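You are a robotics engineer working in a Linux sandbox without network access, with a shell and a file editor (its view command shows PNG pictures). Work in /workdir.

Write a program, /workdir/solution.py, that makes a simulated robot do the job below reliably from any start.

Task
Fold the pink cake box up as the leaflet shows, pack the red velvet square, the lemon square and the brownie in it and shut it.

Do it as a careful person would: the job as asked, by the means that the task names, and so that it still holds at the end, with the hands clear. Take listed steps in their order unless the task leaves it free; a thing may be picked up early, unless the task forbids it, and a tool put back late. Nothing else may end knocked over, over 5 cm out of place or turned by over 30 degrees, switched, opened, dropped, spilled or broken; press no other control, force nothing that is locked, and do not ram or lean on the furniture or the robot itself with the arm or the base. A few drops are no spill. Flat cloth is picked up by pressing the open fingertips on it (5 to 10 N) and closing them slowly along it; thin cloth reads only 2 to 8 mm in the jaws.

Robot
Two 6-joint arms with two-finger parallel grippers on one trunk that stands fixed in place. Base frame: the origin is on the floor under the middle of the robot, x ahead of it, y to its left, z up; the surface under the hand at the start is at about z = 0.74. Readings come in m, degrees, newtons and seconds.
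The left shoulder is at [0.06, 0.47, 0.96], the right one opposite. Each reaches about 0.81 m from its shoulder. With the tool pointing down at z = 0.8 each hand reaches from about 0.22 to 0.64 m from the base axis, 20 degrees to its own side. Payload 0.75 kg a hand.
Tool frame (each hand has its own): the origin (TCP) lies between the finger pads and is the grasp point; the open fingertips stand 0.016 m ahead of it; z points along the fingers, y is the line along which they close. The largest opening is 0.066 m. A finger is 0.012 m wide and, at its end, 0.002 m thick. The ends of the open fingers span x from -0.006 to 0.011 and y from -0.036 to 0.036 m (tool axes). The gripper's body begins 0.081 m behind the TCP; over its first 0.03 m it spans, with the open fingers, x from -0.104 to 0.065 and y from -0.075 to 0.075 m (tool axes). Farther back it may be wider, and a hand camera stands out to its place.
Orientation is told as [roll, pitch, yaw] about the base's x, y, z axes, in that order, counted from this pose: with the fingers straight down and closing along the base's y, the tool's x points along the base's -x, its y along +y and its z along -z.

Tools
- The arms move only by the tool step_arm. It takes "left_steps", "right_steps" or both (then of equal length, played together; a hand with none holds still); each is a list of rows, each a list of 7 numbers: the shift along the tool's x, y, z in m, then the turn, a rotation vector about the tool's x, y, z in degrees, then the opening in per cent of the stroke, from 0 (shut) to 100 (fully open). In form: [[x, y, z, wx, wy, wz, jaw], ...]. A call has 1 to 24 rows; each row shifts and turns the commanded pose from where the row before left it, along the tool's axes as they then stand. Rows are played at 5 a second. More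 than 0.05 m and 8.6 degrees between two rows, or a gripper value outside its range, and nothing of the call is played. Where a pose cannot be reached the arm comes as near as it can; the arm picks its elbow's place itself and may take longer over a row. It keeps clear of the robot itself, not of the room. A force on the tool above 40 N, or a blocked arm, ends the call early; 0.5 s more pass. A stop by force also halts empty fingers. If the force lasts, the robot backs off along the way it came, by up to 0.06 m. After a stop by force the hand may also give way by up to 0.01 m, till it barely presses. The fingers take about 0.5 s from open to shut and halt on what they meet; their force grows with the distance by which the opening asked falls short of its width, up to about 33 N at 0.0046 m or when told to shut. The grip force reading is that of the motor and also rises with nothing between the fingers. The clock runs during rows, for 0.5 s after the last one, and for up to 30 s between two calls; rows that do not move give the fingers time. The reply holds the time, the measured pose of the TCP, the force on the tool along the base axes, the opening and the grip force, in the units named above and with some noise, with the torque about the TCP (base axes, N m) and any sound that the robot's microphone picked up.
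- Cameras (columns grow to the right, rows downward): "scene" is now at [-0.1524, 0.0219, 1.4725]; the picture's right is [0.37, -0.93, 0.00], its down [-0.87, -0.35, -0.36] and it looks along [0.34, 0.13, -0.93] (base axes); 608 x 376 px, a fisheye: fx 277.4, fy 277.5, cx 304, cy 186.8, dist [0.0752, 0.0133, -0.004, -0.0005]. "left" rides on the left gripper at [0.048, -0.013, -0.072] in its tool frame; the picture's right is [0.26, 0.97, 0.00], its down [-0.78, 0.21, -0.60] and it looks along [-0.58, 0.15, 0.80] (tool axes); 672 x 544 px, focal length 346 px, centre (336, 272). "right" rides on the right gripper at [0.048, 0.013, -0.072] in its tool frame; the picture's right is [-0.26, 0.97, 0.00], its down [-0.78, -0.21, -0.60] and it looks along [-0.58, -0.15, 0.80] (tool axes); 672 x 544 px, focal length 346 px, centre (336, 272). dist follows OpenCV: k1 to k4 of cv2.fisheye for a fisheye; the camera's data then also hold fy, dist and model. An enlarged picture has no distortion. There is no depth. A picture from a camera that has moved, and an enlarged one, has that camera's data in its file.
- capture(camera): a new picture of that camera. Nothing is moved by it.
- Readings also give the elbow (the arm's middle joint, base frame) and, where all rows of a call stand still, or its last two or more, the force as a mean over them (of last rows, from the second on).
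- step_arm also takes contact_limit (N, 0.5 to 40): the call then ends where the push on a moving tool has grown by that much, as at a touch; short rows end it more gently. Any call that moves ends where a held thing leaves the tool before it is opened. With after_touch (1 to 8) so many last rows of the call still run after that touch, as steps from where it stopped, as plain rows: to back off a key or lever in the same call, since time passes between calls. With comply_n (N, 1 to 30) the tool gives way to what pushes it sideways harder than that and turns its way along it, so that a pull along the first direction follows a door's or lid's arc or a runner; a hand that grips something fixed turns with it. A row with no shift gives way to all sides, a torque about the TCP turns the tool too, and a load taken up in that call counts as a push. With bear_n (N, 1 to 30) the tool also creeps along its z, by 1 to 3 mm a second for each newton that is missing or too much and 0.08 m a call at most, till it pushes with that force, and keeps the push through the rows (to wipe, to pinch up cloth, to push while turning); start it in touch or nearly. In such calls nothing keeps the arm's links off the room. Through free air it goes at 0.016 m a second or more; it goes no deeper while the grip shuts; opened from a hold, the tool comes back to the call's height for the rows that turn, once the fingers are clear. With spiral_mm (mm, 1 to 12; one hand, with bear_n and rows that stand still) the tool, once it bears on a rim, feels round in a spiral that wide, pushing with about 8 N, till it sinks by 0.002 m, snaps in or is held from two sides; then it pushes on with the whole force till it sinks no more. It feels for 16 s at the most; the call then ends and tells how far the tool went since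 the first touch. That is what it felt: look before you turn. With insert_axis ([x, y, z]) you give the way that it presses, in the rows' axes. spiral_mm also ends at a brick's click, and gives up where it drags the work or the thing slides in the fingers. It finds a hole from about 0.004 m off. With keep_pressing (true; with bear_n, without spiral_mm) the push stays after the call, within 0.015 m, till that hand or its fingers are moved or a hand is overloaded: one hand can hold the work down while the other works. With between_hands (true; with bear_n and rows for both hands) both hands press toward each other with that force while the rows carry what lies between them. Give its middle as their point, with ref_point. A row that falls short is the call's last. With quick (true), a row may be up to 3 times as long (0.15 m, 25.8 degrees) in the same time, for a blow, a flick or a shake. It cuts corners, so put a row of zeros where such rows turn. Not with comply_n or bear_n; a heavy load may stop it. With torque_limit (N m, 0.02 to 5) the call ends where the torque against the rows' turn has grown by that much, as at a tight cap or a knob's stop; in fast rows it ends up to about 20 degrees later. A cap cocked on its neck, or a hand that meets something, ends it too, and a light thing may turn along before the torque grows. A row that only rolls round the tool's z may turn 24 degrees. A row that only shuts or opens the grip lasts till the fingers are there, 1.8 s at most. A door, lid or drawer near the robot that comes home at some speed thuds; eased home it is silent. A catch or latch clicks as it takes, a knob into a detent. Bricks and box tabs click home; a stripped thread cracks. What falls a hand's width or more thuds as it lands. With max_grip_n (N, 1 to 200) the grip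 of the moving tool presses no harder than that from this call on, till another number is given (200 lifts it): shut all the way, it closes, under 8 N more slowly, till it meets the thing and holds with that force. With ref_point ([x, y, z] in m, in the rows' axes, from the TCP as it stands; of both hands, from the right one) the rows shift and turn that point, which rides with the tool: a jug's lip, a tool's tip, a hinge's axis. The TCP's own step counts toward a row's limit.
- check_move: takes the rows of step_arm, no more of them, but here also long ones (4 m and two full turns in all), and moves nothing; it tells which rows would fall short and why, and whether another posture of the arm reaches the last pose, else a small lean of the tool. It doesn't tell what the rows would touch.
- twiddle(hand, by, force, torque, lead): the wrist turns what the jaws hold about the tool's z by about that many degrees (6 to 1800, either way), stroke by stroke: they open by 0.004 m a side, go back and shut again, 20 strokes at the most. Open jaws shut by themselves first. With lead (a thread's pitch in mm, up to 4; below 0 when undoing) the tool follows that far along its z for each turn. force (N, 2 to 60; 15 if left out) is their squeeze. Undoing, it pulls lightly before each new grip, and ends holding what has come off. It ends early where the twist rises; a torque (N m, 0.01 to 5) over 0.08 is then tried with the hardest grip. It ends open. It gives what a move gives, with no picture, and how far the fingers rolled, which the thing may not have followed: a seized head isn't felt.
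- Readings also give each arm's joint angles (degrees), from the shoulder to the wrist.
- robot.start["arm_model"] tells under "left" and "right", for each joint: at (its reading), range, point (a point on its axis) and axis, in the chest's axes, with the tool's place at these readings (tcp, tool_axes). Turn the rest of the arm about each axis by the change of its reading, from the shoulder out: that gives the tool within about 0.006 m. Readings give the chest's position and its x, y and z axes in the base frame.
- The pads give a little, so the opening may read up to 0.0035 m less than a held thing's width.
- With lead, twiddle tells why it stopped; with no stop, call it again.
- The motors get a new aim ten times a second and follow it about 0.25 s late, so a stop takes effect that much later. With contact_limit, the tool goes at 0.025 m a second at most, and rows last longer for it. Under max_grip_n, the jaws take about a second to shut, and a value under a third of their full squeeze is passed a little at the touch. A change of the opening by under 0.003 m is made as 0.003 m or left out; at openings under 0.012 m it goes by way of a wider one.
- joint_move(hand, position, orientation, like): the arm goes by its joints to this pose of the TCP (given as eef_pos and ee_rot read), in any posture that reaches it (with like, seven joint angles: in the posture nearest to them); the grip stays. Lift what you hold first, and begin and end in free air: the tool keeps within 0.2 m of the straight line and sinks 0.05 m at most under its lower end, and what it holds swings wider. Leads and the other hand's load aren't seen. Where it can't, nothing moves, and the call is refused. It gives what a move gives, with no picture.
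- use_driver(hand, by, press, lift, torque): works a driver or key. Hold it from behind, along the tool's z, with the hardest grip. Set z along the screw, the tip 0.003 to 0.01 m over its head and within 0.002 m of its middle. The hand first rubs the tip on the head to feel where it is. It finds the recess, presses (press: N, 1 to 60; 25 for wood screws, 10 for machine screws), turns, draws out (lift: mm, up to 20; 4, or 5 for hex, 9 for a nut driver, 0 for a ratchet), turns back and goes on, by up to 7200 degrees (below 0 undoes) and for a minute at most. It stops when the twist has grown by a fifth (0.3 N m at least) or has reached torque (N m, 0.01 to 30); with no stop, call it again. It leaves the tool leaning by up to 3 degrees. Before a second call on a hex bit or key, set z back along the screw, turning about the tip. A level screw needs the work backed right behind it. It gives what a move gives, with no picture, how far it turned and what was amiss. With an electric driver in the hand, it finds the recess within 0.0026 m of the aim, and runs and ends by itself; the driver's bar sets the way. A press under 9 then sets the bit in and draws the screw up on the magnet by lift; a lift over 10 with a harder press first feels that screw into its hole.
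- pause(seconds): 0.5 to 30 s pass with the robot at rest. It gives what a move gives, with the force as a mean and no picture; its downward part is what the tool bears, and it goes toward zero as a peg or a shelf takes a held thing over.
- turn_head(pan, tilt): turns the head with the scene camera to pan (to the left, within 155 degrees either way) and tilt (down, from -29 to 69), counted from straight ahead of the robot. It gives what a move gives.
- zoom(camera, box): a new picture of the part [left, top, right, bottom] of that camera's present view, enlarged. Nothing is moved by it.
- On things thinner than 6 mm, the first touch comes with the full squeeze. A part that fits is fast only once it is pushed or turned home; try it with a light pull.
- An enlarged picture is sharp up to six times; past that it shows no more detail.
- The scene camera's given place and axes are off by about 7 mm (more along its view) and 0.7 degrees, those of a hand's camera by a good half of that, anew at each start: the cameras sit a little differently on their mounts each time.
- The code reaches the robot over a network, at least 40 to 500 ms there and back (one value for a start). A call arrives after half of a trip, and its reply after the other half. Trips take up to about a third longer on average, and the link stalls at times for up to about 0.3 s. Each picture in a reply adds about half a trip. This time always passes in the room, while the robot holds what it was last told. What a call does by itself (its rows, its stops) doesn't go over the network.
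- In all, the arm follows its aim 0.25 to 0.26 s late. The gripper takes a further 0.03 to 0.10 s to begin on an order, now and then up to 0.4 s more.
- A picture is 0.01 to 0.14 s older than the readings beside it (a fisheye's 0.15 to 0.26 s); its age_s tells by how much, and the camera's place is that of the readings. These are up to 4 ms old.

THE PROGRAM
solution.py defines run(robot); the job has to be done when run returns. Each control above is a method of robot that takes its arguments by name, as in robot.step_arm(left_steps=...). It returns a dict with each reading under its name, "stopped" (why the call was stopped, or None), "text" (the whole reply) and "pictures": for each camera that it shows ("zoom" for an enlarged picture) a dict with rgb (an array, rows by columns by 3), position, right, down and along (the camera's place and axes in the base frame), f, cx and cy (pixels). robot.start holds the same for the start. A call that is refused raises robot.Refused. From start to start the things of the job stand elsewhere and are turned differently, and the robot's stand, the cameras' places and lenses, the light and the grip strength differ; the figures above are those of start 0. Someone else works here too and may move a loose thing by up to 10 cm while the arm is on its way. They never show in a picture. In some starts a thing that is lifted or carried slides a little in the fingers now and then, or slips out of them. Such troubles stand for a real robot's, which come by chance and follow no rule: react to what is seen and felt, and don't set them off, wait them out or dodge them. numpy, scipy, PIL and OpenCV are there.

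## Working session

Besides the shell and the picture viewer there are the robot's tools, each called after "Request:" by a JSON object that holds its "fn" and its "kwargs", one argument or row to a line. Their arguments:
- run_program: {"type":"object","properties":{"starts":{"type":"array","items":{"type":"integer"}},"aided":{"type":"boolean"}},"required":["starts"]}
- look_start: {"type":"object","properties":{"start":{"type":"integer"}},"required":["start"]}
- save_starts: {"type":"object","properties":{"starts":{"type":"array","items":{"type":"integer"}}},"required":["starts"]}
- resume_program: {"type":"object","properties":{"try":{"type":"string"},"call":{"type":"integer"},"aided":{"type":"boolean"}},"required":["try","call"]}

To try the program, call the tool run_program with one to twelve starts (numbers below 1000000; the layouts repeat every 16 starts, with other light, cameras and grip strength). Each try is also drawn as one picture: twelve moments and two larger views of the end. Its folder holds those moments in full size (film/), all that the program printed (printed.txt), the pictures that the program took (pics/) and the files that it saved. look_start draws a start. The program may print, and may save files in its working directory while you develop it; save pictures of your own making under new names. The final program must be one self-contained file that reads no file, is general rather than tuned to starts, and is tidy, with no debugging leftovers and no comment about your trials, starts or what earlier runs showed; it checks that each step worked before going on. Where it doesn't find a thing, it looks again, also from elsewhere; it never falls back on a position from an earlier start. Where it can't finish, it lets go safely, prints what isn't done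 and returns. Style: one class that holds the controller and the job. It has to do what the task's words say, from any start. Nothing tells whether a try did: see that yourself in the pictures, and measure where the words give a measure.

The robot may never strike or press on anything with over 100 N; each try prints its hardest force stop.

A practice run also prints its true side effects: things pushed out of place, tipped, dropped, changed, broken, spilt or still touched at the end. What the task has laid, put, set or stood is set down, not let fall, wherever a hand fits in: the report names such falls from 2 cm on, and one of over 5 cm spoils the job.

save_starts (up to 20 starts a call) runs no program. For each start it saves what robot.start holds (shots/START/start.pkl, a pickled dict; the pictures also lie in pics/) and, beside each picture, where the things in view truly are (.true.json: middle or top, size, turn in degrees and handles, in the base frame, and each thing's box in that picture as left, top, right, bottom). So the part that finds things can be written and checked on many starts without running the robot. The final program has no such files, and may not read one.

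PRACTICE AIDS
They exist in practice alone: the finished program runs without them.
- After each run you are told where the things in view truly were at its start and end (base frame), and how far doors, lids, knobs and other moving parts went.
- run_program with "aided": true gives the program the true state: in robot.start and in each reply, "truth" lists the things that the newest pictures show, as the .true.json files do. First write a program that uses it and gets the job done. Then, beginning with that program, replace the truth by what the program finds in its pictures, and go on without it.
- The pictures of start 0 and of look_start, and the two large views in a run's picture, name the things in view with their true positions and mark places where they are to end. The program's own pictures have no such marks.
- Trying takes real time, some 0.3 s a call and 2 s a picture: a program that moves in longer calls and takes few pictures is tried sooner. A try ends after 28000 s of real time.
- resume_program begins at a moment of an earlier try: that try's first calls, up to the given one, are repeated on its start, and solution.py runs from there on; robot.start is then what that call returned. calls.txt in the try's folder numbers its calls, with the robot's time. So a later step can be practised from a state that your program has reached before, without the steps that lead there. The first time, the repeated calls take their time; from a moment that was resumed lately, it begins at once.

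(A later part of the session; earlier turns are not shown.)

Request:
{"fn": "resume_program", "kwargs": {
  "try": "118_start17",
  "call": 643,
  "aided": true
}}

```text
start 17: the program ran to its end; ended at 1669 s after 152 calls; force stops 0; side effects: none; picture: runs/136_start17/film.png
truly, at the start (base frame, m): pink cake box middle [0.399, 0.019, 0.741], turned -85.0 degrees; red velvet square middle [0.498, 0.305, 0.755], turned 150.0 degrees; pink cake box inside top [0.403, 0.02, 0.743], turned -85.0 degrees; lemon square middle [0.528, 0.227, 0.754], turned -46.0 degrees; brownie middle [0.497, -0.285, 0.752], turned 37.0 degrees; pink cake box right wall top middle [0.413, -0.15, 0.741], turned to -0.0 degrees (shut 90.0, open 0.0); pink cake box right outer wall middle [0.411, -0.118, 0.741], turned to -0.0 degrees (shut 90.0, open 0.0); pink cake box right inner wall middle [0.416, -0.181, 0.741], turned to 0.0 degrees (shut 90.0, open 0.0); pink cake box right front ear middle [0.338, -0.11, 0.741], turned to -0.0 degrees (shut 90.0, open 0.0); pink cake box right back ear middle [0.48, -0.098, 0.741], turned to 0.0 degrees (shut 90.0, open 0.0); push pop lid middle [0.52, 0.473, 0.754], turned -90.0 degrees; push pop lid middle [0.43, 0.473, 0.754], turned -90.0 degrees; pink cake box right lid wing middle [0.552, -0.086, 0.741], turned to 0.0 degrees (shut 90.0, open 0.0); pink cake box front wall middle [0.327, 0.013, 0.741], turned to -0.0 degrees (shut 90.0, open 0.0); pink cake box left inner wall middle [0.382, 0.22, 0.741], turned to -0.0 degrees (shut 90.0, open 0.0); pink cake box back wall middle [0.472, 0.026, 0.741], turned to -0.0 degrees (shut 90.0, open 0.0)
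truly, at the end (base frame, m): pink cake box middle [0.379, -0.017, 0.741], turned -94.0 degrees; red velvet square middle [0.386, -0.018, 0.758], turned 87.0 degrees; pink cake box inside top [0.383, -0.017, 0.743], turned -94.0 degrees; lemon square middle [0.388, 0.035, 0.757], turned 172.0 degrees; brownie middle [0.372, -0.071, 0.755], turned 88.0 degrees; butter cube middle [0.315, -0.433, 0.757], turned -85.0 degrees; butter plate middle [0.315, -0.46, 0.744], turned -90.0 degrees; butter cube middle [0.315, -0.487, 0.757], turned -94.0 degrees; creaming paddle middle [0.445, -0.46, 0.786], turned 0.0 degrees; push pop lid middle [0.43, 0.473, 0.754], turned -90.0 degrees; swirl-topped sponge middle [0.437, 0.572, 0.766], turned -90.0 degrees; pink cake box right lid wing middle [0.397, -0.115, 0.842], turned to 93.2 degrees (shut 90.0, open 0.0); pink cake box right wall top middle [0.371, -0.122, 0.8], turned to 82.3 degrees (shut 90.0, open 0.0); pink cake box right outer wall middle [0.371, -0.125, 0.771], turned to 89.6 degrees (shut 90.0, open 0.0); pink cake box right front ear middle [0.347, -0.12, 0.769], turned to 89.3 degrees (shut 90.0, open 0.0); pink cake box right inner wall middle [0.372, -0.118, 0.772], turned to 97.0 degrees (shut 90.0, open 0.0)
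truly, parts that move: pink cake box right wall top turns from 90 (shut) to 0 (open) degrees: -0 at the start, -0 to 82.3 on the way, 82.3 at the end; pink cake box right outer wall turns from 90 (shut) to 0 (open) degrees: -0 at the start, -0 to 89.6 on the way, 89.6 at the end; pink cake box right inner wall turns from 90 (shut) to 0 (open) degrees: 0 at the start, 0 to 97 on the way, 97 at the end; pink cake box right front ear turns from 90 (shut) to 0 (open) degrees: -0 at the start, -0 to 89.3 on the way, 89.3 at the end; pink cake box right back ear turns from 90 (shut) to 0 (open) degrees: 0 at the start, 0 to 89.4 on the way, 89.3 at the end; pink cake box right lid wing turns from 90 (shut) to 0 (open) degrees: 0 at the start, 0 to 122.9 on the way, 93.2 at the end; pink cake box front wall turns from 90 (shut) to 0 (open) degrees: -0 at the start, -0 to 90.5 on the way, 90.4 at the end; pink cake box left inner wall turns from 90 (shut) to 0 (open) degrees: -0 at the start, -0 to 95.8 on the way, 95.7 at the end
   0,0 curled  | fl126 lid30 Li96 | d0,0,0 t0 l1,4,-9 F13,-11,0 o36 r1,5,-7 F13,10,0 o36
   low  | fl123 | d-3,0,0 t0 l0,5,-8 F10,-6,-1 o37 r-1,5,-7 F10,7,-1 o37
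#653 shut4 | lid19? fl74? | 14,-5,-2 
     side view: lid 31 flap 69 (28.6)
#677 reopen_lid | B96? lid-10? fl67? | 15,-7,-1 ERR[ 2.5  0.1 -0.2] 
     side view: lid 0 flap 64 (-0.4)
   5,0 curled  | fl137 lid25 | d-2,0,0 t0 l0,3,-13 F14,-11,1 o36 r1,7,-12 F13,9,-2 o36
   low  | lid51 | d-4,0,0 t0 l3,4,-9 F10,-4,2 o36 r2,6,-8 F9,2,0 o36
#690 shut4 | lid18? fl80? | 16,-11,-3 
     side view: lid 22 flap 78 (19.8)
#714 reopen_lid | B98? lid-11? fl69? | 18,-12,-3 
     side view: lid 2 flap 64 (1.0)
   -5,0 curled  | lid23 B91 | d-13,1,-1 t0 l2,6,-12 F8,-6,-2 o36 r0,7,-11 F12,9,-1 o36
   low  | | d-14,1,-1 t0 l3,7,-9 F8,-3,0 o36 r1,6,-7 F9,3,0 o36
#727 shut4 | B92? lid19? fl81? | 7,-15,-4 ERR[2.2 0.5 0.2] 
     side view: lid 23 flap 78 (20.6)
#751 reopen_lid | B97? lid-11? fl70? | 9,-15,-4 ERR[ 2.7  0.2 -0. ] 
     side view: lid 1 flap 65 (1.1)
   0,7 curled  | fl126 | d-4,1,0 t0 l1,6,-14 F12,-11,0 o37 r0,7,-11 F10,6,-3 o37
   low  | fl124 lid51 | d-6,0,-1 t0 l0,5,-12 F10,-7,0 o38 r-3,6,-9 F11,8,-3 o37
#764 shut4 | B92? lid21? fl81? | 4,-19,-5 
     side view: lid 25 flap 72 (21.1)
#787 reopen_lid | B97? lid-13? fl70? | 7,-18,-4 ERR[ 2.4 -0.   0.1] 
     side view: lid -0 flap 65 (-0.6)
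shut4: a pose is out of reach
#792 shut4 | lid-11? fl69? | 7,-18,-4 ERR[2.8 0.2 0.1] 
     side view: lid -0 flap 65 (-0.6)
```

```bash
cd /workdir && cat b.sh && wc -l src/*.py
```

```text
#!/bin/bash
# b.sh 'python lines of run(robot)': dev build; no argument: clean build
cd /workdir; cat src/p*.py > clean.py; python3 -m py_compile clean.py || exit 1
if [ -z "$1" ]; then cp clean.py solution.py; else (cat clean.py d2/hook.py; [ -f d2/extra.py ] && cat d2/extra.py; echo "def run(robot):"; echo "$1" | sed 's/^/    /') > solution.py; python3 -m py_compile solution.py; fi
  377 src/p1_head.py
  289 src/p2_arm.py
  263 src/p3_eyes.py
  470 src/p4_fold.py
  215 src/p5_cakes.py
  169 src/p6_job.py
 1783 total
```

```bash
cd /workdir && cat src/p4_fold.py
```

```text
    # ------------------------------------------------------------------ ways of handling the card

    def expect(self, changes):
        """Note the hinge angles that the next look should find if the step works."""
        self.expected.update(changes)

    def pinch(self, name, at, R, angles, lead=0., force=ZERO, moment=0., jaw=0.):
        """The waypoint that holds a panel at a place of the flat blank, turned ahead of it by `lead`."""
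        Q, t = panel_poses({**self.angle, **angles})[name]
        axis = Q @ PANELS[name].axis
        return Way(Q @ [*at, CARD / 2] + t, turn(axis, lead) @ Q @ R, jaw, np.array(force, float), axis * moment)

    def take_hold(self, hands, way, height, grip):
        """Come along the open fingers to the waypoint and pinch there."""
        plans = dict(self.each(hands, way))
        self.fly(hands, lambda hand: drawn_back(plans[hand], 38), height)
        self.go(hands, lambda hand: [plans[hand]], step=10, hold=1)
        self.settle(hands, rounds=2)
        self.set_jaws(hands, 0, 5, max_grip_n=grip)

    def pin_floor(self, hand, u=2, v=52, lean=-16):
        """Hold the floor down with both fingertips; return the call that takes the hand away again."""
        jaw = 26 if hand in self.locked else STROKE

        def way(z, v=v, force=0):
            R = leaning(lean, 0, x=U + .6 * V * (v > 200))
            return Way(np.array([u - z / 4, v, z]), R, jaw, -force * UP)

        self.fly(hand, way(85, 230), 90)
        self.go(hand, [way(85), way(14)], step=20, hold=1)
        self.settle(hand, 2)
        self.go(hand, [way(3.5), way(3.5, force=16)], step=4, hold=2)
        return lambda: self.go(hand, [way(4), way(20), way(85), way(85, 230)], step=20)

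    def feel_table(self, hand):
        """Touch the table from 6 mm above it; return by how much it is higher than reckoned."""
        self.settle(hand, 2)
        here = self.aim(hand)
        self.go(hand, [here._replace(p=here.p - 9 * UP, force=-2 * UP)], step=2, hold=2)
        height = self.reached(hand).p[2] - here.p[2] + 6
        self.go(hand, [here._replace(p=here.p + height * UP)], step=3)
        return height

    def carry_box(self, way):
        """Take both hands, each at way(hand, heading of the box), and the box with them to the work place."""
        gap = WORK_PLACE - self.box
        count = int((np.hypot(*gap[:2]) * 1000 + abs(gap[2]) * 140) / 5) + 1
        places = [self.box + gap * (k + 1) / count for k in range(count)]
        self.box = WORK_PLACE.copy()
        self.play({hand: self.line(hand, [self.to_base(hand, way(hand, place[2]), place) for place in places], 25, 8)
                   for hand in BOTH}, 2)
        lag = {hand: self.aim(hand).p - self.reached(hand).p for hand in BOTH}

        def beyond(hand):
            goal = way(hand, 0)
            return [goal._replace(p=goal.p + [lag[hand][0], (lag[hand][1] - lag[OTHER[hand]][1]) / 2, 0])]

        self.go(BOTH, beyond, step=3, hold=2)

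    def straddle(self, hands, edge, out, R, span, press):
        """Set one finger against a panel's edge and let the other bear behind its crease.

        Return the call that rolls hands about the bearing finger. Each of its stages gives the roll, the
        opening (None to squeeze), the moment on the crease, the share of the press and the height.
        """
        hinge = np.cross(out, UP)
        edge = np.array([*edge, 4.9 * abs(R[2, 0])])
        level = -np.degrees(CARD / span)
        bearing = -press * (UP + out / 6)

        def beyond_edge(hand, finger):
            now = self.reached(hand)
            return (now.p - edge) @ out + finger * abs(now.R[:, 1] @ out) * self.opening(hand) / 2

        def nudge(gap, z, roll=-6, share=0.):
            Q = turn(hinge, roll)
            half = Q @ out * span / 2
            return Way(edge + z * UP + out * gap - half, Q @ R, span,
                       bearing * share, np.cross(half, .8 * press * share * UP) / 1000)

        def rolled(hand, roll, jaw=None, moment=0., share=1., z=0):
            Q = turn(hinge, roll + level)
            half = Q @ out * (jaw or self.opening(hand)) / 2
            return Way(edge + out * heel[hand] + (CARD + z + 2 * sind(roll)) * UP + half, Q @ R, jaw or span - 17,
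                       bearing * share, np.cross(half, press * share * UP) / 1000 + moment * hinge)

        def roll(hands, stages, ang=2, **options):
            self.go(hands, lambda hand: [rolled(hand, *stage) for stage in stages], step=10, ang=ang, **options)
            return all(self.opening(hand) > span - 13 for hand in heel)

        self.fly(hands, nudge(6, 7), 85)
        self.settle(hands, .8)
        self.go(hands, [nudge(6, 0), nudge(-3, 0)], step=2, hold=1)
        self.go(hands, lambda hand: [nudge(beyond_edge(hand, 1), 0, level, k) for k in (.2, 1)], ang=2, hold=2)
        heel = {hand: beyond_edge(hand, -1) for hand, _ in self.each(hands, None)}
        return roll

    def prise(self, hands, edge, out, R, span, top, moment):
        """Lift a flat panel by squeezing its edge. That hold is slight, so two hands take a deeper one in turn."""
        roll = self.straddle(hands, edge, out, R, span, 16)
        holding, at = roll(hands, [(0,)], hold=4, max_grip_n=8), 0
        if hands == BOTH:
            holding = holding and roll(hands, [(7, None, moment / 2)])
            for hand in BOTH:
                holding = holding and roll(hand, [(7, STROKE), (0, STROKE)], hold=1)
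                holding = holding and roll(hand, [(0, None, moment / 2)], hold=3)
        while holding and at < top:
            at += 8
            holding = roll(hands, [(at, None, moment * min(1, at / 15), np.interp(at, [16, 40], [1, .5]))],
                           max_grip_n=min(7 + at / 4, 12))
        roll(hands, [(.7 * at, None, 0, .4), (.4 * at, None, 0, .3),
                     (.4 * at, span, 0, 0, 1), (.3 * at, STROKE, 0, 0, 4), (.2 * at, STROKE, 0, 0, 70)], 3)

    # ------------------------------------------------------------------ the leaflet's steps

    def slide_blank(self):
        """Slide the blank to the work place under the fingertips of both hands."""
        spot = (70, 95, 2) if self.angle['back'] < 20 else (0, 142, 2)

        def way(hand, heading=self.box[2], force=8):
            R = expm(-SIDE[hand] * heading * UP) @ leaning(0, 16, x=-U)
            return touching(spot, R, -UP, force=-force * UP)

        self.fly(BOTH, lambda hand: drawn_back(way(hand), 14), 100)
        self.settle(BOTH, 2)
        self.go(BOTH, lambda hand: [way(hand, force=0), way(hand)], step=4, hold=2)
        self.carry_box(way)
        self.rise(BOTH, 25)

    def shift_box(self):
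        """Move the standing box by its side walls."""
        def way(z, jaw):
            return Way(np.array([0, 104.5, z]), leaning(-12, 4, x=-U), jaw)

        self.take_hold(BOTH, way(42, 33), 90, 15)
        self.go(BOTH, [way(45, 0)])
        self.carry_box(lambda *_: way(45, 0))
        self.go(BOTH, [way(42, 0)], hold=1)
        self.let_go(BOTH, 33, 50)

    def prise_front(self):
        self.expect({'front': 21})
        self.prise(BOTH, (-102, 90), -U, leaning(0, 20, y=U), 63, 48, .2)

    def squeeze_front(self):
        """Fold the raised front wall far over by shutting the jaws on it."""
        now = self.angle['front']
        self.expect({'front': 68})
        roll = self.straddle(BOTH, (-44 - 58 * cosd(now), 90), -U, leaning(0, 20, y=U), 58 * cosd(now) + 9, 9)
        stages = zip((6, 14, 22, 28, 32, 34, 35, 36), (0, .15, .35, .55, .75, .87, .94, 1))
        roll(BOTH, [(a, 1 + 58 * cosd(now + (90 - now) * k), .2, min(1, 1.4 - .7 * k)) for a, k in stages],
             hold=3, max_grip_n=20)
        roll(BOTH, [(24, 6, 0, .6), (12, 20, 0, .4), (4, 40, 0, 0, 2), (0, 50, 0, 0, 70)], 4)

    def prise_wing(self):
        now = self.angle['right wing']
        self.expect({'right wing': now + 8})
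        self.prise('right', (151, 97.2 + 47.8 * cosd(now)), V, leaning(-37, 0, y=V), 55, 32, .15)

    def roll_back(self):
        """Take the lid by its right wing and swing it, and the back wall with it, far over the floor."""
        top = 148
        self.expect({'back': 78, 'right wing': 10, 'front': self.angle['front']})

        def way(a, load=1.):
            skew = np.interp(a, [10, 60, 110, 150], [8, 32, 32, 22])
            force = [np.interp(a, [5, 20, 60, 75, 90, 105, 125, 150], f) * load for f in (
                [0, -1.5, -4.5, -4.5, -3.5, -2, -1, 0], [0] * 8, [0, 4, 0, -5, -11, -12, -10, -8])]
            angles = {'back': a, 'lid': np.interp(a, [0, 20, 110, 150], [0, 5, 6, 12]) * load,
                      'left wing': np.interp(a, [10, 30, 60, 90, 150], [53, 42, 28, 12, -30])}
            return self.pinch('left wing', (140, 119), frame((-sind(skew), -cosd(skew), 0), UP), angles, force=force)

        def scoop(u, v, z):
            return touching((u, v, z), leaning(0, 46, y=UP), -UP, 46)

        unpin = self.pin_floor('left', -2, -10, -20)
        self.fly('right', scoop(150, 156, 5), 70)
        self.settle('right', .8)
        self.go('right', [scoop(150, 149, 3.5), scoop(150, 138, 3.5), scoop(148, 130, 10), scoop(144, 124, 20),
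                          scoop(142, 116, 20)], step=3)
        self.go('right', [way(10, 0)], step=3, hold=5, max_grip_n=20)
        self.go('right', [way(a) for a in (15, *range(20, 91, 10))], step=8, ang=4, hold=1)
        unpin()
        self.go('right', [way(a) for a in np.linspace(98, top, 8)], step=8, ang=4, hold=1)
        self.go('right', [way(a, max(.15, (a - 95) / (top - 95))) for a in np.linspace(top - 8, 96, 7)], step=8, ang=4)
        self.let_go('right', STROKE, 80)

    def sweep_ear(self, hand, wall):
        """Sweep an ear inward with the shut fingertips."""
        g, leans = (-1, [6, 6, 10]) if wall == 'front' else (1, [12, 0, -8])
        self.expect({f'{hand} {wall} ear': 70, wall: self.angle[wall]})

        def way(a, r=29, gap=0, force=0.):
            Q, t = panel_poses({wall: self.angle[wall] + 6 * cosd(a) * (gap == 0)})[wall]
            normal = Q @ [0, -sind(a), cosd(a)]
            p = Q @ [62 * g, 105 + r * cosd(a), CARD / 2 + r * sind(a)] + t - normal * (CARD / 2 + gap)
            R = leaning(np.interp(a, [0, 70, 150], leans), 42, x=-U)
            return touching(p, R, normal * [1, 1, 0], force=normal * force)

        self.fly(hand, way(0, 56, 20), 70)
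        self.go(hand, [way(0, 29, 16)], step=10)
        self.go(hand, [way(a, force=2.5 * min(1, a / 15)) for a in range(0, 136, 15)], step=5, hold=1)
        self.go(hand, [way(a) for a in (120, 105, 90, 75)] + [way(65, 29, 8), way(65, 45, 45)], step=8)

    def fold_ears(self, hand):
        unpin = self.pin_floor(OTHER[hand])
        for wall in ('front', 'back'):
            if self.angle[f'{hand} {wall} ear'] < EAR_IN:
                self.sweep_ear(hand, wall)
        unpin()

    def side_edge(self, hand):
        """Where the free edge of a side's inner wall is."""
        return side_point(*(self.angle[f'{hand} {part}'] for part in ('outer', 'top', 'inner')), 54.6)[0]

    def prise_side(self, hand):
        self.expect({hand + ' inner': self.angle[hand + ' inner'] + 9, hand + ' outer': 0})
        self.prise(hand, (-22, self.side_edge(hand)[1]), V, leaning(-16, 0, y=V), 59, 32, .2)

    def lift_side(self, hand):
        """Scoop a side up from below with one finger, so that it stays part way up."""
        self.expect({hand + ' outer': 29, hand + ' inner': 12})

        def way(v, z, lean=38, force=ZERO):
            return touching((-20, v, z), leaning(3, lean, x=-U), -UP, STROKE, force)

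        def swung(a):
            r = np.interp(a, [10, 40], [109, 102])
            return way(108 + r * cosd(a), r * sind(a), np.interp(a, [0, 30, 80], [38, 44, 34]),
                       (0, -2 * sind(a), 2 * cosd(a)))

        unpin = self.pin_floor(OTHER[hand])
        self.fly(hand, way(238, 6), 70)
        table = self.feel_table(hand)
        self.go(hand, [way(235, table + 2)], step=3)
        self.settle(hand, .7)
        self.go(hand, [way(230, table + 2), way(224, table + 2.5, force=-V), way(222, table + 8, force=UP - 2 * V),
                       way(218, 18, force=2 * UP - 2 * V)], step=3, hold=1)
        if self.reached(hand).p[1] > self.aim(hand).p[1] + 4:
            raise Trouble('the finger did not get under the side wall')
        self.go(hand, [swung(a) for a in range(14, 75, 6)], step=6, hold=1)
        self.go(hand, [way(108 + 102 * cosd(a), 102 * sind(a)) for a in (60, 45, 30)] + [way(250, 70)], step=15)
        unpin()

    def roll_side(self, hand):
        """Stand the outer wall up, roll the inner wall over the ears and squeeze the two together."""
        outer, top, inner = (self.angle[f'{hand} {part}'] for part in ('outer', 'top', 'inner'))
        self.expect({hand + ' outer': 90, hand + ' top': 88, hand + ' inner': 92, 'front': self.angle['front']})

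        def way(outer, top, inner, r, force=3, gap=0, lean=None):
            """One finger on the inner wall; once that has turned over, the other backs the outer wall."""
            p, normal = side_point(outer, top, inner, r, gap)
            bend = outer + top + inner
            if lean is None:
                lean = min(np.interp(bend, [100, 180, 220], [36, 26, 10]) + max(0, 80 - outer) * (bend > 125), 42)
            R = leaning(np.interp(bend, [165, 235], [0, -27]), lean, x=-U)
            outward = np.array([0, sind(outer), -cosd(outer)])
            slack = np.interp(bend, [120, 180, 270], [12, 4, 1.4]) + gap
            rim = (108 * V + 58 * np.cross(U, outward) + slack * outward - p) @ R
            jaw = max(((108 * V - p) @ outward + slack) / (R[:, 1] @ outward), (rim[1] + .1 * rim[2]) * (lean < 0))
            jaw = np.clip(jaw, 0, STROKE) * (bend > 125)
            return Way(p + R[:, 1] * (jaw / 2 + np.interp(bend, [140, 220], [2.2, 0])), R, jaw, normal * force)

        def squeeze(top, inner, lean):
            return way(90, top, inner, 47, 0, 0, lean)._replace(jaw=0)

        if top + inner < 70:
            # A push close to the creases, against the ears' spring, breaks the top one; else the inner takes all.
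            stages = [(outer, top, inner, 68, 0, 14), (outer, top, inner, 42, 0, 12), (outer, top, inner, 42, 0, 1),
                      (outer + 10, top + 4, inner + 3, 40, 1), (max(55, outer + 10), 5, 18, 30, 2), (70, 4, 16, 14, 2),
                      (82, 3, 16, 4, 2), (97, 6, 22, 4, 3), (102, 12, 32, 6, 4), (102, 28, 36, 7, 5),
                      (98, 48, 36, 10, 5), (90, 62, 36, 30, 3)]
        else:
            half = (top + inner) / 2
            stages = [(outer, half, half, 46, 0, 14), (outer, half, half, 46, 0, 4),
                      ((outer + 85) / 2, half, half, 47, 1)]
        self.clicked[hand], self.pressed[hand] = False, 0
        unpin = self.pin_floor(OTHER[hand])
        self.fly(hand, way(*stages[0]), 90)
        self.go(hand, [way(*stage) for stage in stages[1:] + [(88, 78, 38, 46)]], step=6, hold=1)
        unpin()
        # With the wrist leaning inward, the closing jaws also lift the tab over the floor.
        self.go(hand, [way(88, 92, 42, 47), way(88, 100, 46, 47, 1, 0, 0), way(90, 102, 54, 47, 0, 0, -13)],
                step=4, ang=3)
        self.go(hand, [squeeze(84, 82, -13)], step=3, hold=5, max_grip_n=200)
        self.go(hand, [squeeze(72, 108, -2)], step=3, ang=2, hold=2)
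        home = squeeze(90, 90, -2)
        for grip, force in ((10, 14), (17, 22), (24, 28)):
            self.go(hand, [home._replace(p=home.p - 2 * UP, force=-force * UP)], step=2, hold=4, max_grip_n=grip)
            if self.clicked[hand]:
                break
        self.go(hand, [home], hold=1)
        # A wall that isn't locked springs open between the fingers and would lift the box with them.
        unpin = None if self.clicked[hand] else self.pin_floor(OTHER[hand])
        self.set_jaws(hand, 40, 3)
        self.rise(hand, 100)
        if unpin:
            unpin()

    def seat_tab(self, hand):
        """Press on a side wall's top until its tab clicks into the slot."""
        def way(z, force=0):
            return Way(np.array([0., 101, z]), leaning(-10, 0, x=V), 0, -force * UP)

        self.expect({hand + ' outer': 90})
        self.pressed[hand] += 1
        self.fly(hand, way(75), 90)
        self.settle(hand)
        self.go(hand, [way(67), way(62, 10)], step=2, hold=2)
        for force in (16, 22, 27, 31):
            if not self.clicked[hand]:
                self.go(hand, [way(60, force)], hold=3)
        self.go(hand, [way(62), way(90)], step=10)

    def stand_front(self):
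        """Bring the front wall upright, where the ears' friction keeps it."""
        now = self.angle['front']
        self.expect({'front': 90})

        def way(a, *load, **jaw):
            return self.pinch('front', (-77, 30), frame((cosd(12), -sind(12), 0), UP), {'front': a}, *load, **jaw)

        self.take_hold('left', way(now, 8, jaw=36), 110, 200)
        self.go('left', [way(now + 5, 5, -5 * UP, .1), way(max(80, now + 5), 7, -10 * UP, .3),
                         way(88, 8, -10 * UP, .35)], step=5, ang=3, hold=2)
        self.go('left', [way(85, 0, -3 * UP)])
        self.let_go('left', 20, 50)

    def flap_pinch(self, a, load=0., jaw=0, skew=70, **angles):
        return self.pinch('flap', (218, 70), frame((-cosd(skew), -sind(skew), 0), UP), {'flap': a, **angles},
                          6 * load, (-1, 0, -4) if load else ZERO, .18 * load, jaw)

    def fold_flap(self):
        """Bend the tuck flap over with both hands; it is left springy, which later holds the lid shut."""
        now, top, rest, way = self.angle['flap'], 118, 65, self.flap_pinch
        self.expect({'flap': 61, 'back': self.angle['back']})
        self.take_hold(BOTH, way(now, jaw=40), 150, 30)
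        self.go(BOTH, [way(a, min(1, (a - now) / 20)) for a in np.linspace(now + 6, top, 15)], step=8, ang=4, hold=1)
        self.go(BOTH, [way(rest + k * (top - rest), k) for k in (.75, .5, .25, .01)], step=8, ang=4)
        self.let_go(BOTH, 15, 60)

    def wing_pinch(self, a, load=0., jaw=0, **angles):
        return self.pinch('left wing', (146, 126), frame((-cosd(44), -sind(44), 0), -UP), {'left wing': a, **angles},
                          5 * load, (-1, 0, -3) if load else ZERO, .15 * load, jaw)

    def hold_wings(self, hands):
        self.take_hold(hands, lambda hand: self.wing_pinch(self.angle[hand + ' wing'], jaw=40), 130, 25)

    def fold_wings(self):
        """Bend both wings past square, one after the other, while the other hand steadies the lid."""
        top, rest, way = 104, 56, self.wing_pinch
        self.expect({'left wing': 54, 'right wing': 54, 'back': self.angle['back']})
        self.hold_wings(BOTH)
        self.go(BOTH, lambda hand: [way(a, 1) for a in np.linspace(self.angle[hand + ' wing'], rest, 5)[1:]],
                step=8, ang=4, hold=1)
        for hand in BOTH:
            self.go(hand, [way(a, 1) for a in np.linspace(rest + 8, top, 5)], step=8, ang=4, hold=1)
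            self.go(hand, [way(rest + k * (top - rest), k) for k in (.75, .5, .25, .01)], step=8, ang=4)
        self.let_go(BOTH, 15, 60)

    def square_wing(self, hand):
        """Squeeze a wing flat on the lid. It springs back to a little past square, and so clears the side wall."""
        now = self.angle[hand + ' wing']
        self.expect({hand + ' wing': 100})
        Q, t = panel_poses(self.angle)['lid']

        def on_lid(v, front, back, force=ZERO):
            """One finger so far in front of the lid's outer face and the other so far behind it."""
            return Way(Q @ [149, v, (front - back) / 2] + t, Q @ frame((-sind(14), -cosd(14), 0), UP),
                       front + back, force)

        def sweep(a, gap=0., push=0.):
            normal = np.array([0, -sind(a), cosd(a)])
            _, v, height = [0, 97.2 + 36 * cosd(a), CARD / 2 + 36 * sind(a)] - normal * (CARD / 2 + gap)
            return on_lid(v, height, np.interp(a, [80, 100, 125, 160], [14, 10, 4, 0]), normal * V * push)

        self.hold_wings(OTHER[hand])
        self.fly(hand, drawn_back(sweep(now, 1), 25), 130)
        self.go(hand, [drawn_back(sweep(now, 1), 3)], step=8)
        self.settle(hand, rounds=2)
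        self.go(hand, [sweep(a, 0, min(2.5, (a - now) / 12)) for a in np.linspace(now + 8, 160, 11)]
                + [on_lid(61, 4, -4)], step=6, hold=6, max_grip_n=200)
        self.go(hand, [on_lid(63, 23, 3), on_lid(68, 58, 8)], step=4, hold=2)
        self.go(hand, [on_lid(135, 58, 8)], step=15)
        self.let_go(OTHER[hand], 15, 60)

    def stand_back(self):
        """Take the box to the work place by the lid's wings, press it down there and bring its back wall upright."""
        now = self.angle['back']
        self.expect({'back': 89})

        def way(hand, share=0., lid=0, force=ZERO):
            pinch = self.wing_pinch(self.angle[hand + ' wing'], back=now + share * (90 - now), lid=lid)
            return pinch._replace(force=force)

        self.hold_wings(BOTH)
        if self.strayed(12, 4):
            self.carry_box(lambda hand, _: way(hand))
        self.go(BOTH, lambda hand: [way(hand, *stage) for stage in (
            (0, 0, -5 * UP), (.3, 6, -U - 6 * UP), (.65, 9, -U - 6 * UP), (1, 10, -U - 7 * UP), (1, 10, -U - 7 * UP),
            (.95, 2, -2 * UP))], step=6, hold=1)
        self.let_go(BOTH, 15, 60)

    def shut_lid(self):
        """Straddle the lid's front crease, curl the flap in and steer it down behind the front wall."""
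        flap, start = self.angle['flap'], self.angle['back'] + self.angle['lid'] - 90
        self.expect({'lid': 85, 'flap': 95})

        def along(a):
            return np.array([-sind(a), 0, cosd(a)])

        def on_lid(lid, r, gap):
            return np.array([44, 68, 59.4]) + (84.2 - r) * along(lid) + gap * along(lid - 90)

        def way(outer, inner, force):
            du, _, dz = inner - outer
            R = turn(V, -np.degrees(np.arctan2(dz, du))) @ leaning(0, 29, y=U)
            return Way((outer + inner) / 2 - 4.9 * R[:, 0], R, np.hypot(du, dz), -force * UP)

        def steer(lid, flap, r, force, gap=CARD / 2, over=CARD / 2):
            """One finger on the flap and the other on the lid, r mm from the crease between them."""
            lid += start * max(0, 30 - lid) / 30
            outer = on_lid(lid, 0, 0) + 31 * along(lid + flap) + over * along(lid + flap - 90)
            return way(outer, on_lid(lid, r, gap), force)

        def push(lid, r, force, gap=CARD / 2):
            return way(on_lid(lid, r, gap) - 64 * U, on_lid(lid, r, gap), force)

        self.fly(BOTH, steer(0, flap, 4, 0, 16, 14), 190)
        self.settle(BOTH, rounds=2)
        # The flap is curled while the lid is still upright, so that the push goes down through the box.
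        self.go(BOTH, [steer(0, flap, 18, 0, 10), steer(5, 76, 34, 1, 8), steer(8, 90, 44, 2, 6),
                       steer(11, 103, 46, 3, 3), steer(15, 113, 46, 3), steer(24, 113, 45, 3)],
                step=5, hold=2, max_grip_n=200)
        self.go(BOTH, [steer(lid, 113, 44, force) for lid, force in ((35, 4), (46, 4), (54, 4), (60, 5), (65, 6))],
                step=5, hold=2)
        self.go(BOTH, [push(69, 43, 6), push(80, 42, 7), push(90, 40, 9)], step=4, hold=2)
        self.go(BOTH, [push(90, 40, 0), push(90, 40, 0, 15), push(90, 40, 0, 60)], step=6)

    def reopen_lid(self):
        """The flap has missed the box: hold the left wall down, and bend the lid far back by the flap."""
        lid, flap = self.angle['lid'], self.angle['flap']
        self.expect({'lid': 0, 'flap': 60, 'back': 86})

        def on_wall(z, force=0):
            return touching((-8, 106, z), leaning(0, 25, y=U), -UP, 54, -force * UP)

        def lifted(lid, flap, load=0., jaw=0):
            return self.flap_pinch(flap, load / 2, jaw, 92, lid=lid)._replace(force=2 * load * U)

        self.fly('left', drawn_back(on_wall(62), 15), 150)
        self.settle('left')
        self.go('left', [on_wall(62), on_wall(61, 16)], step=4, hold=2)
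        self.take_hold('right', lifted(lid, flap, jaw=30), 150, 30)
        self.go('right', [lifted(*stage) for stage in np.linspace((lid, flap, 0), (-30, 85, 1), 12)],
                step=6, ang=4, hold=10)
        self.go('right', [lifted(-15, 72), lifted(0, 62)], step=6, ang=4)
        self.let_go('right', 15, 60)
        self.let_go('left', 54, 60)

    def press_lid(self):
        def way(z, force=0):
            return touching((-26, 55, z), leaning(0, 16, x=-U), -UP, 0, -force * UP)

        self.expect({'lid': 90})
        self.fly(BOTH, way(95), 115)
        self.settle(BOTH, rounds=2)
        self.go(BOTH, [way(72), way(58, 5), way(57, 9)], step=3, hold=3)
        self.go(BOTH, [way(60, 1), way(70), way(100)], step=5)
```

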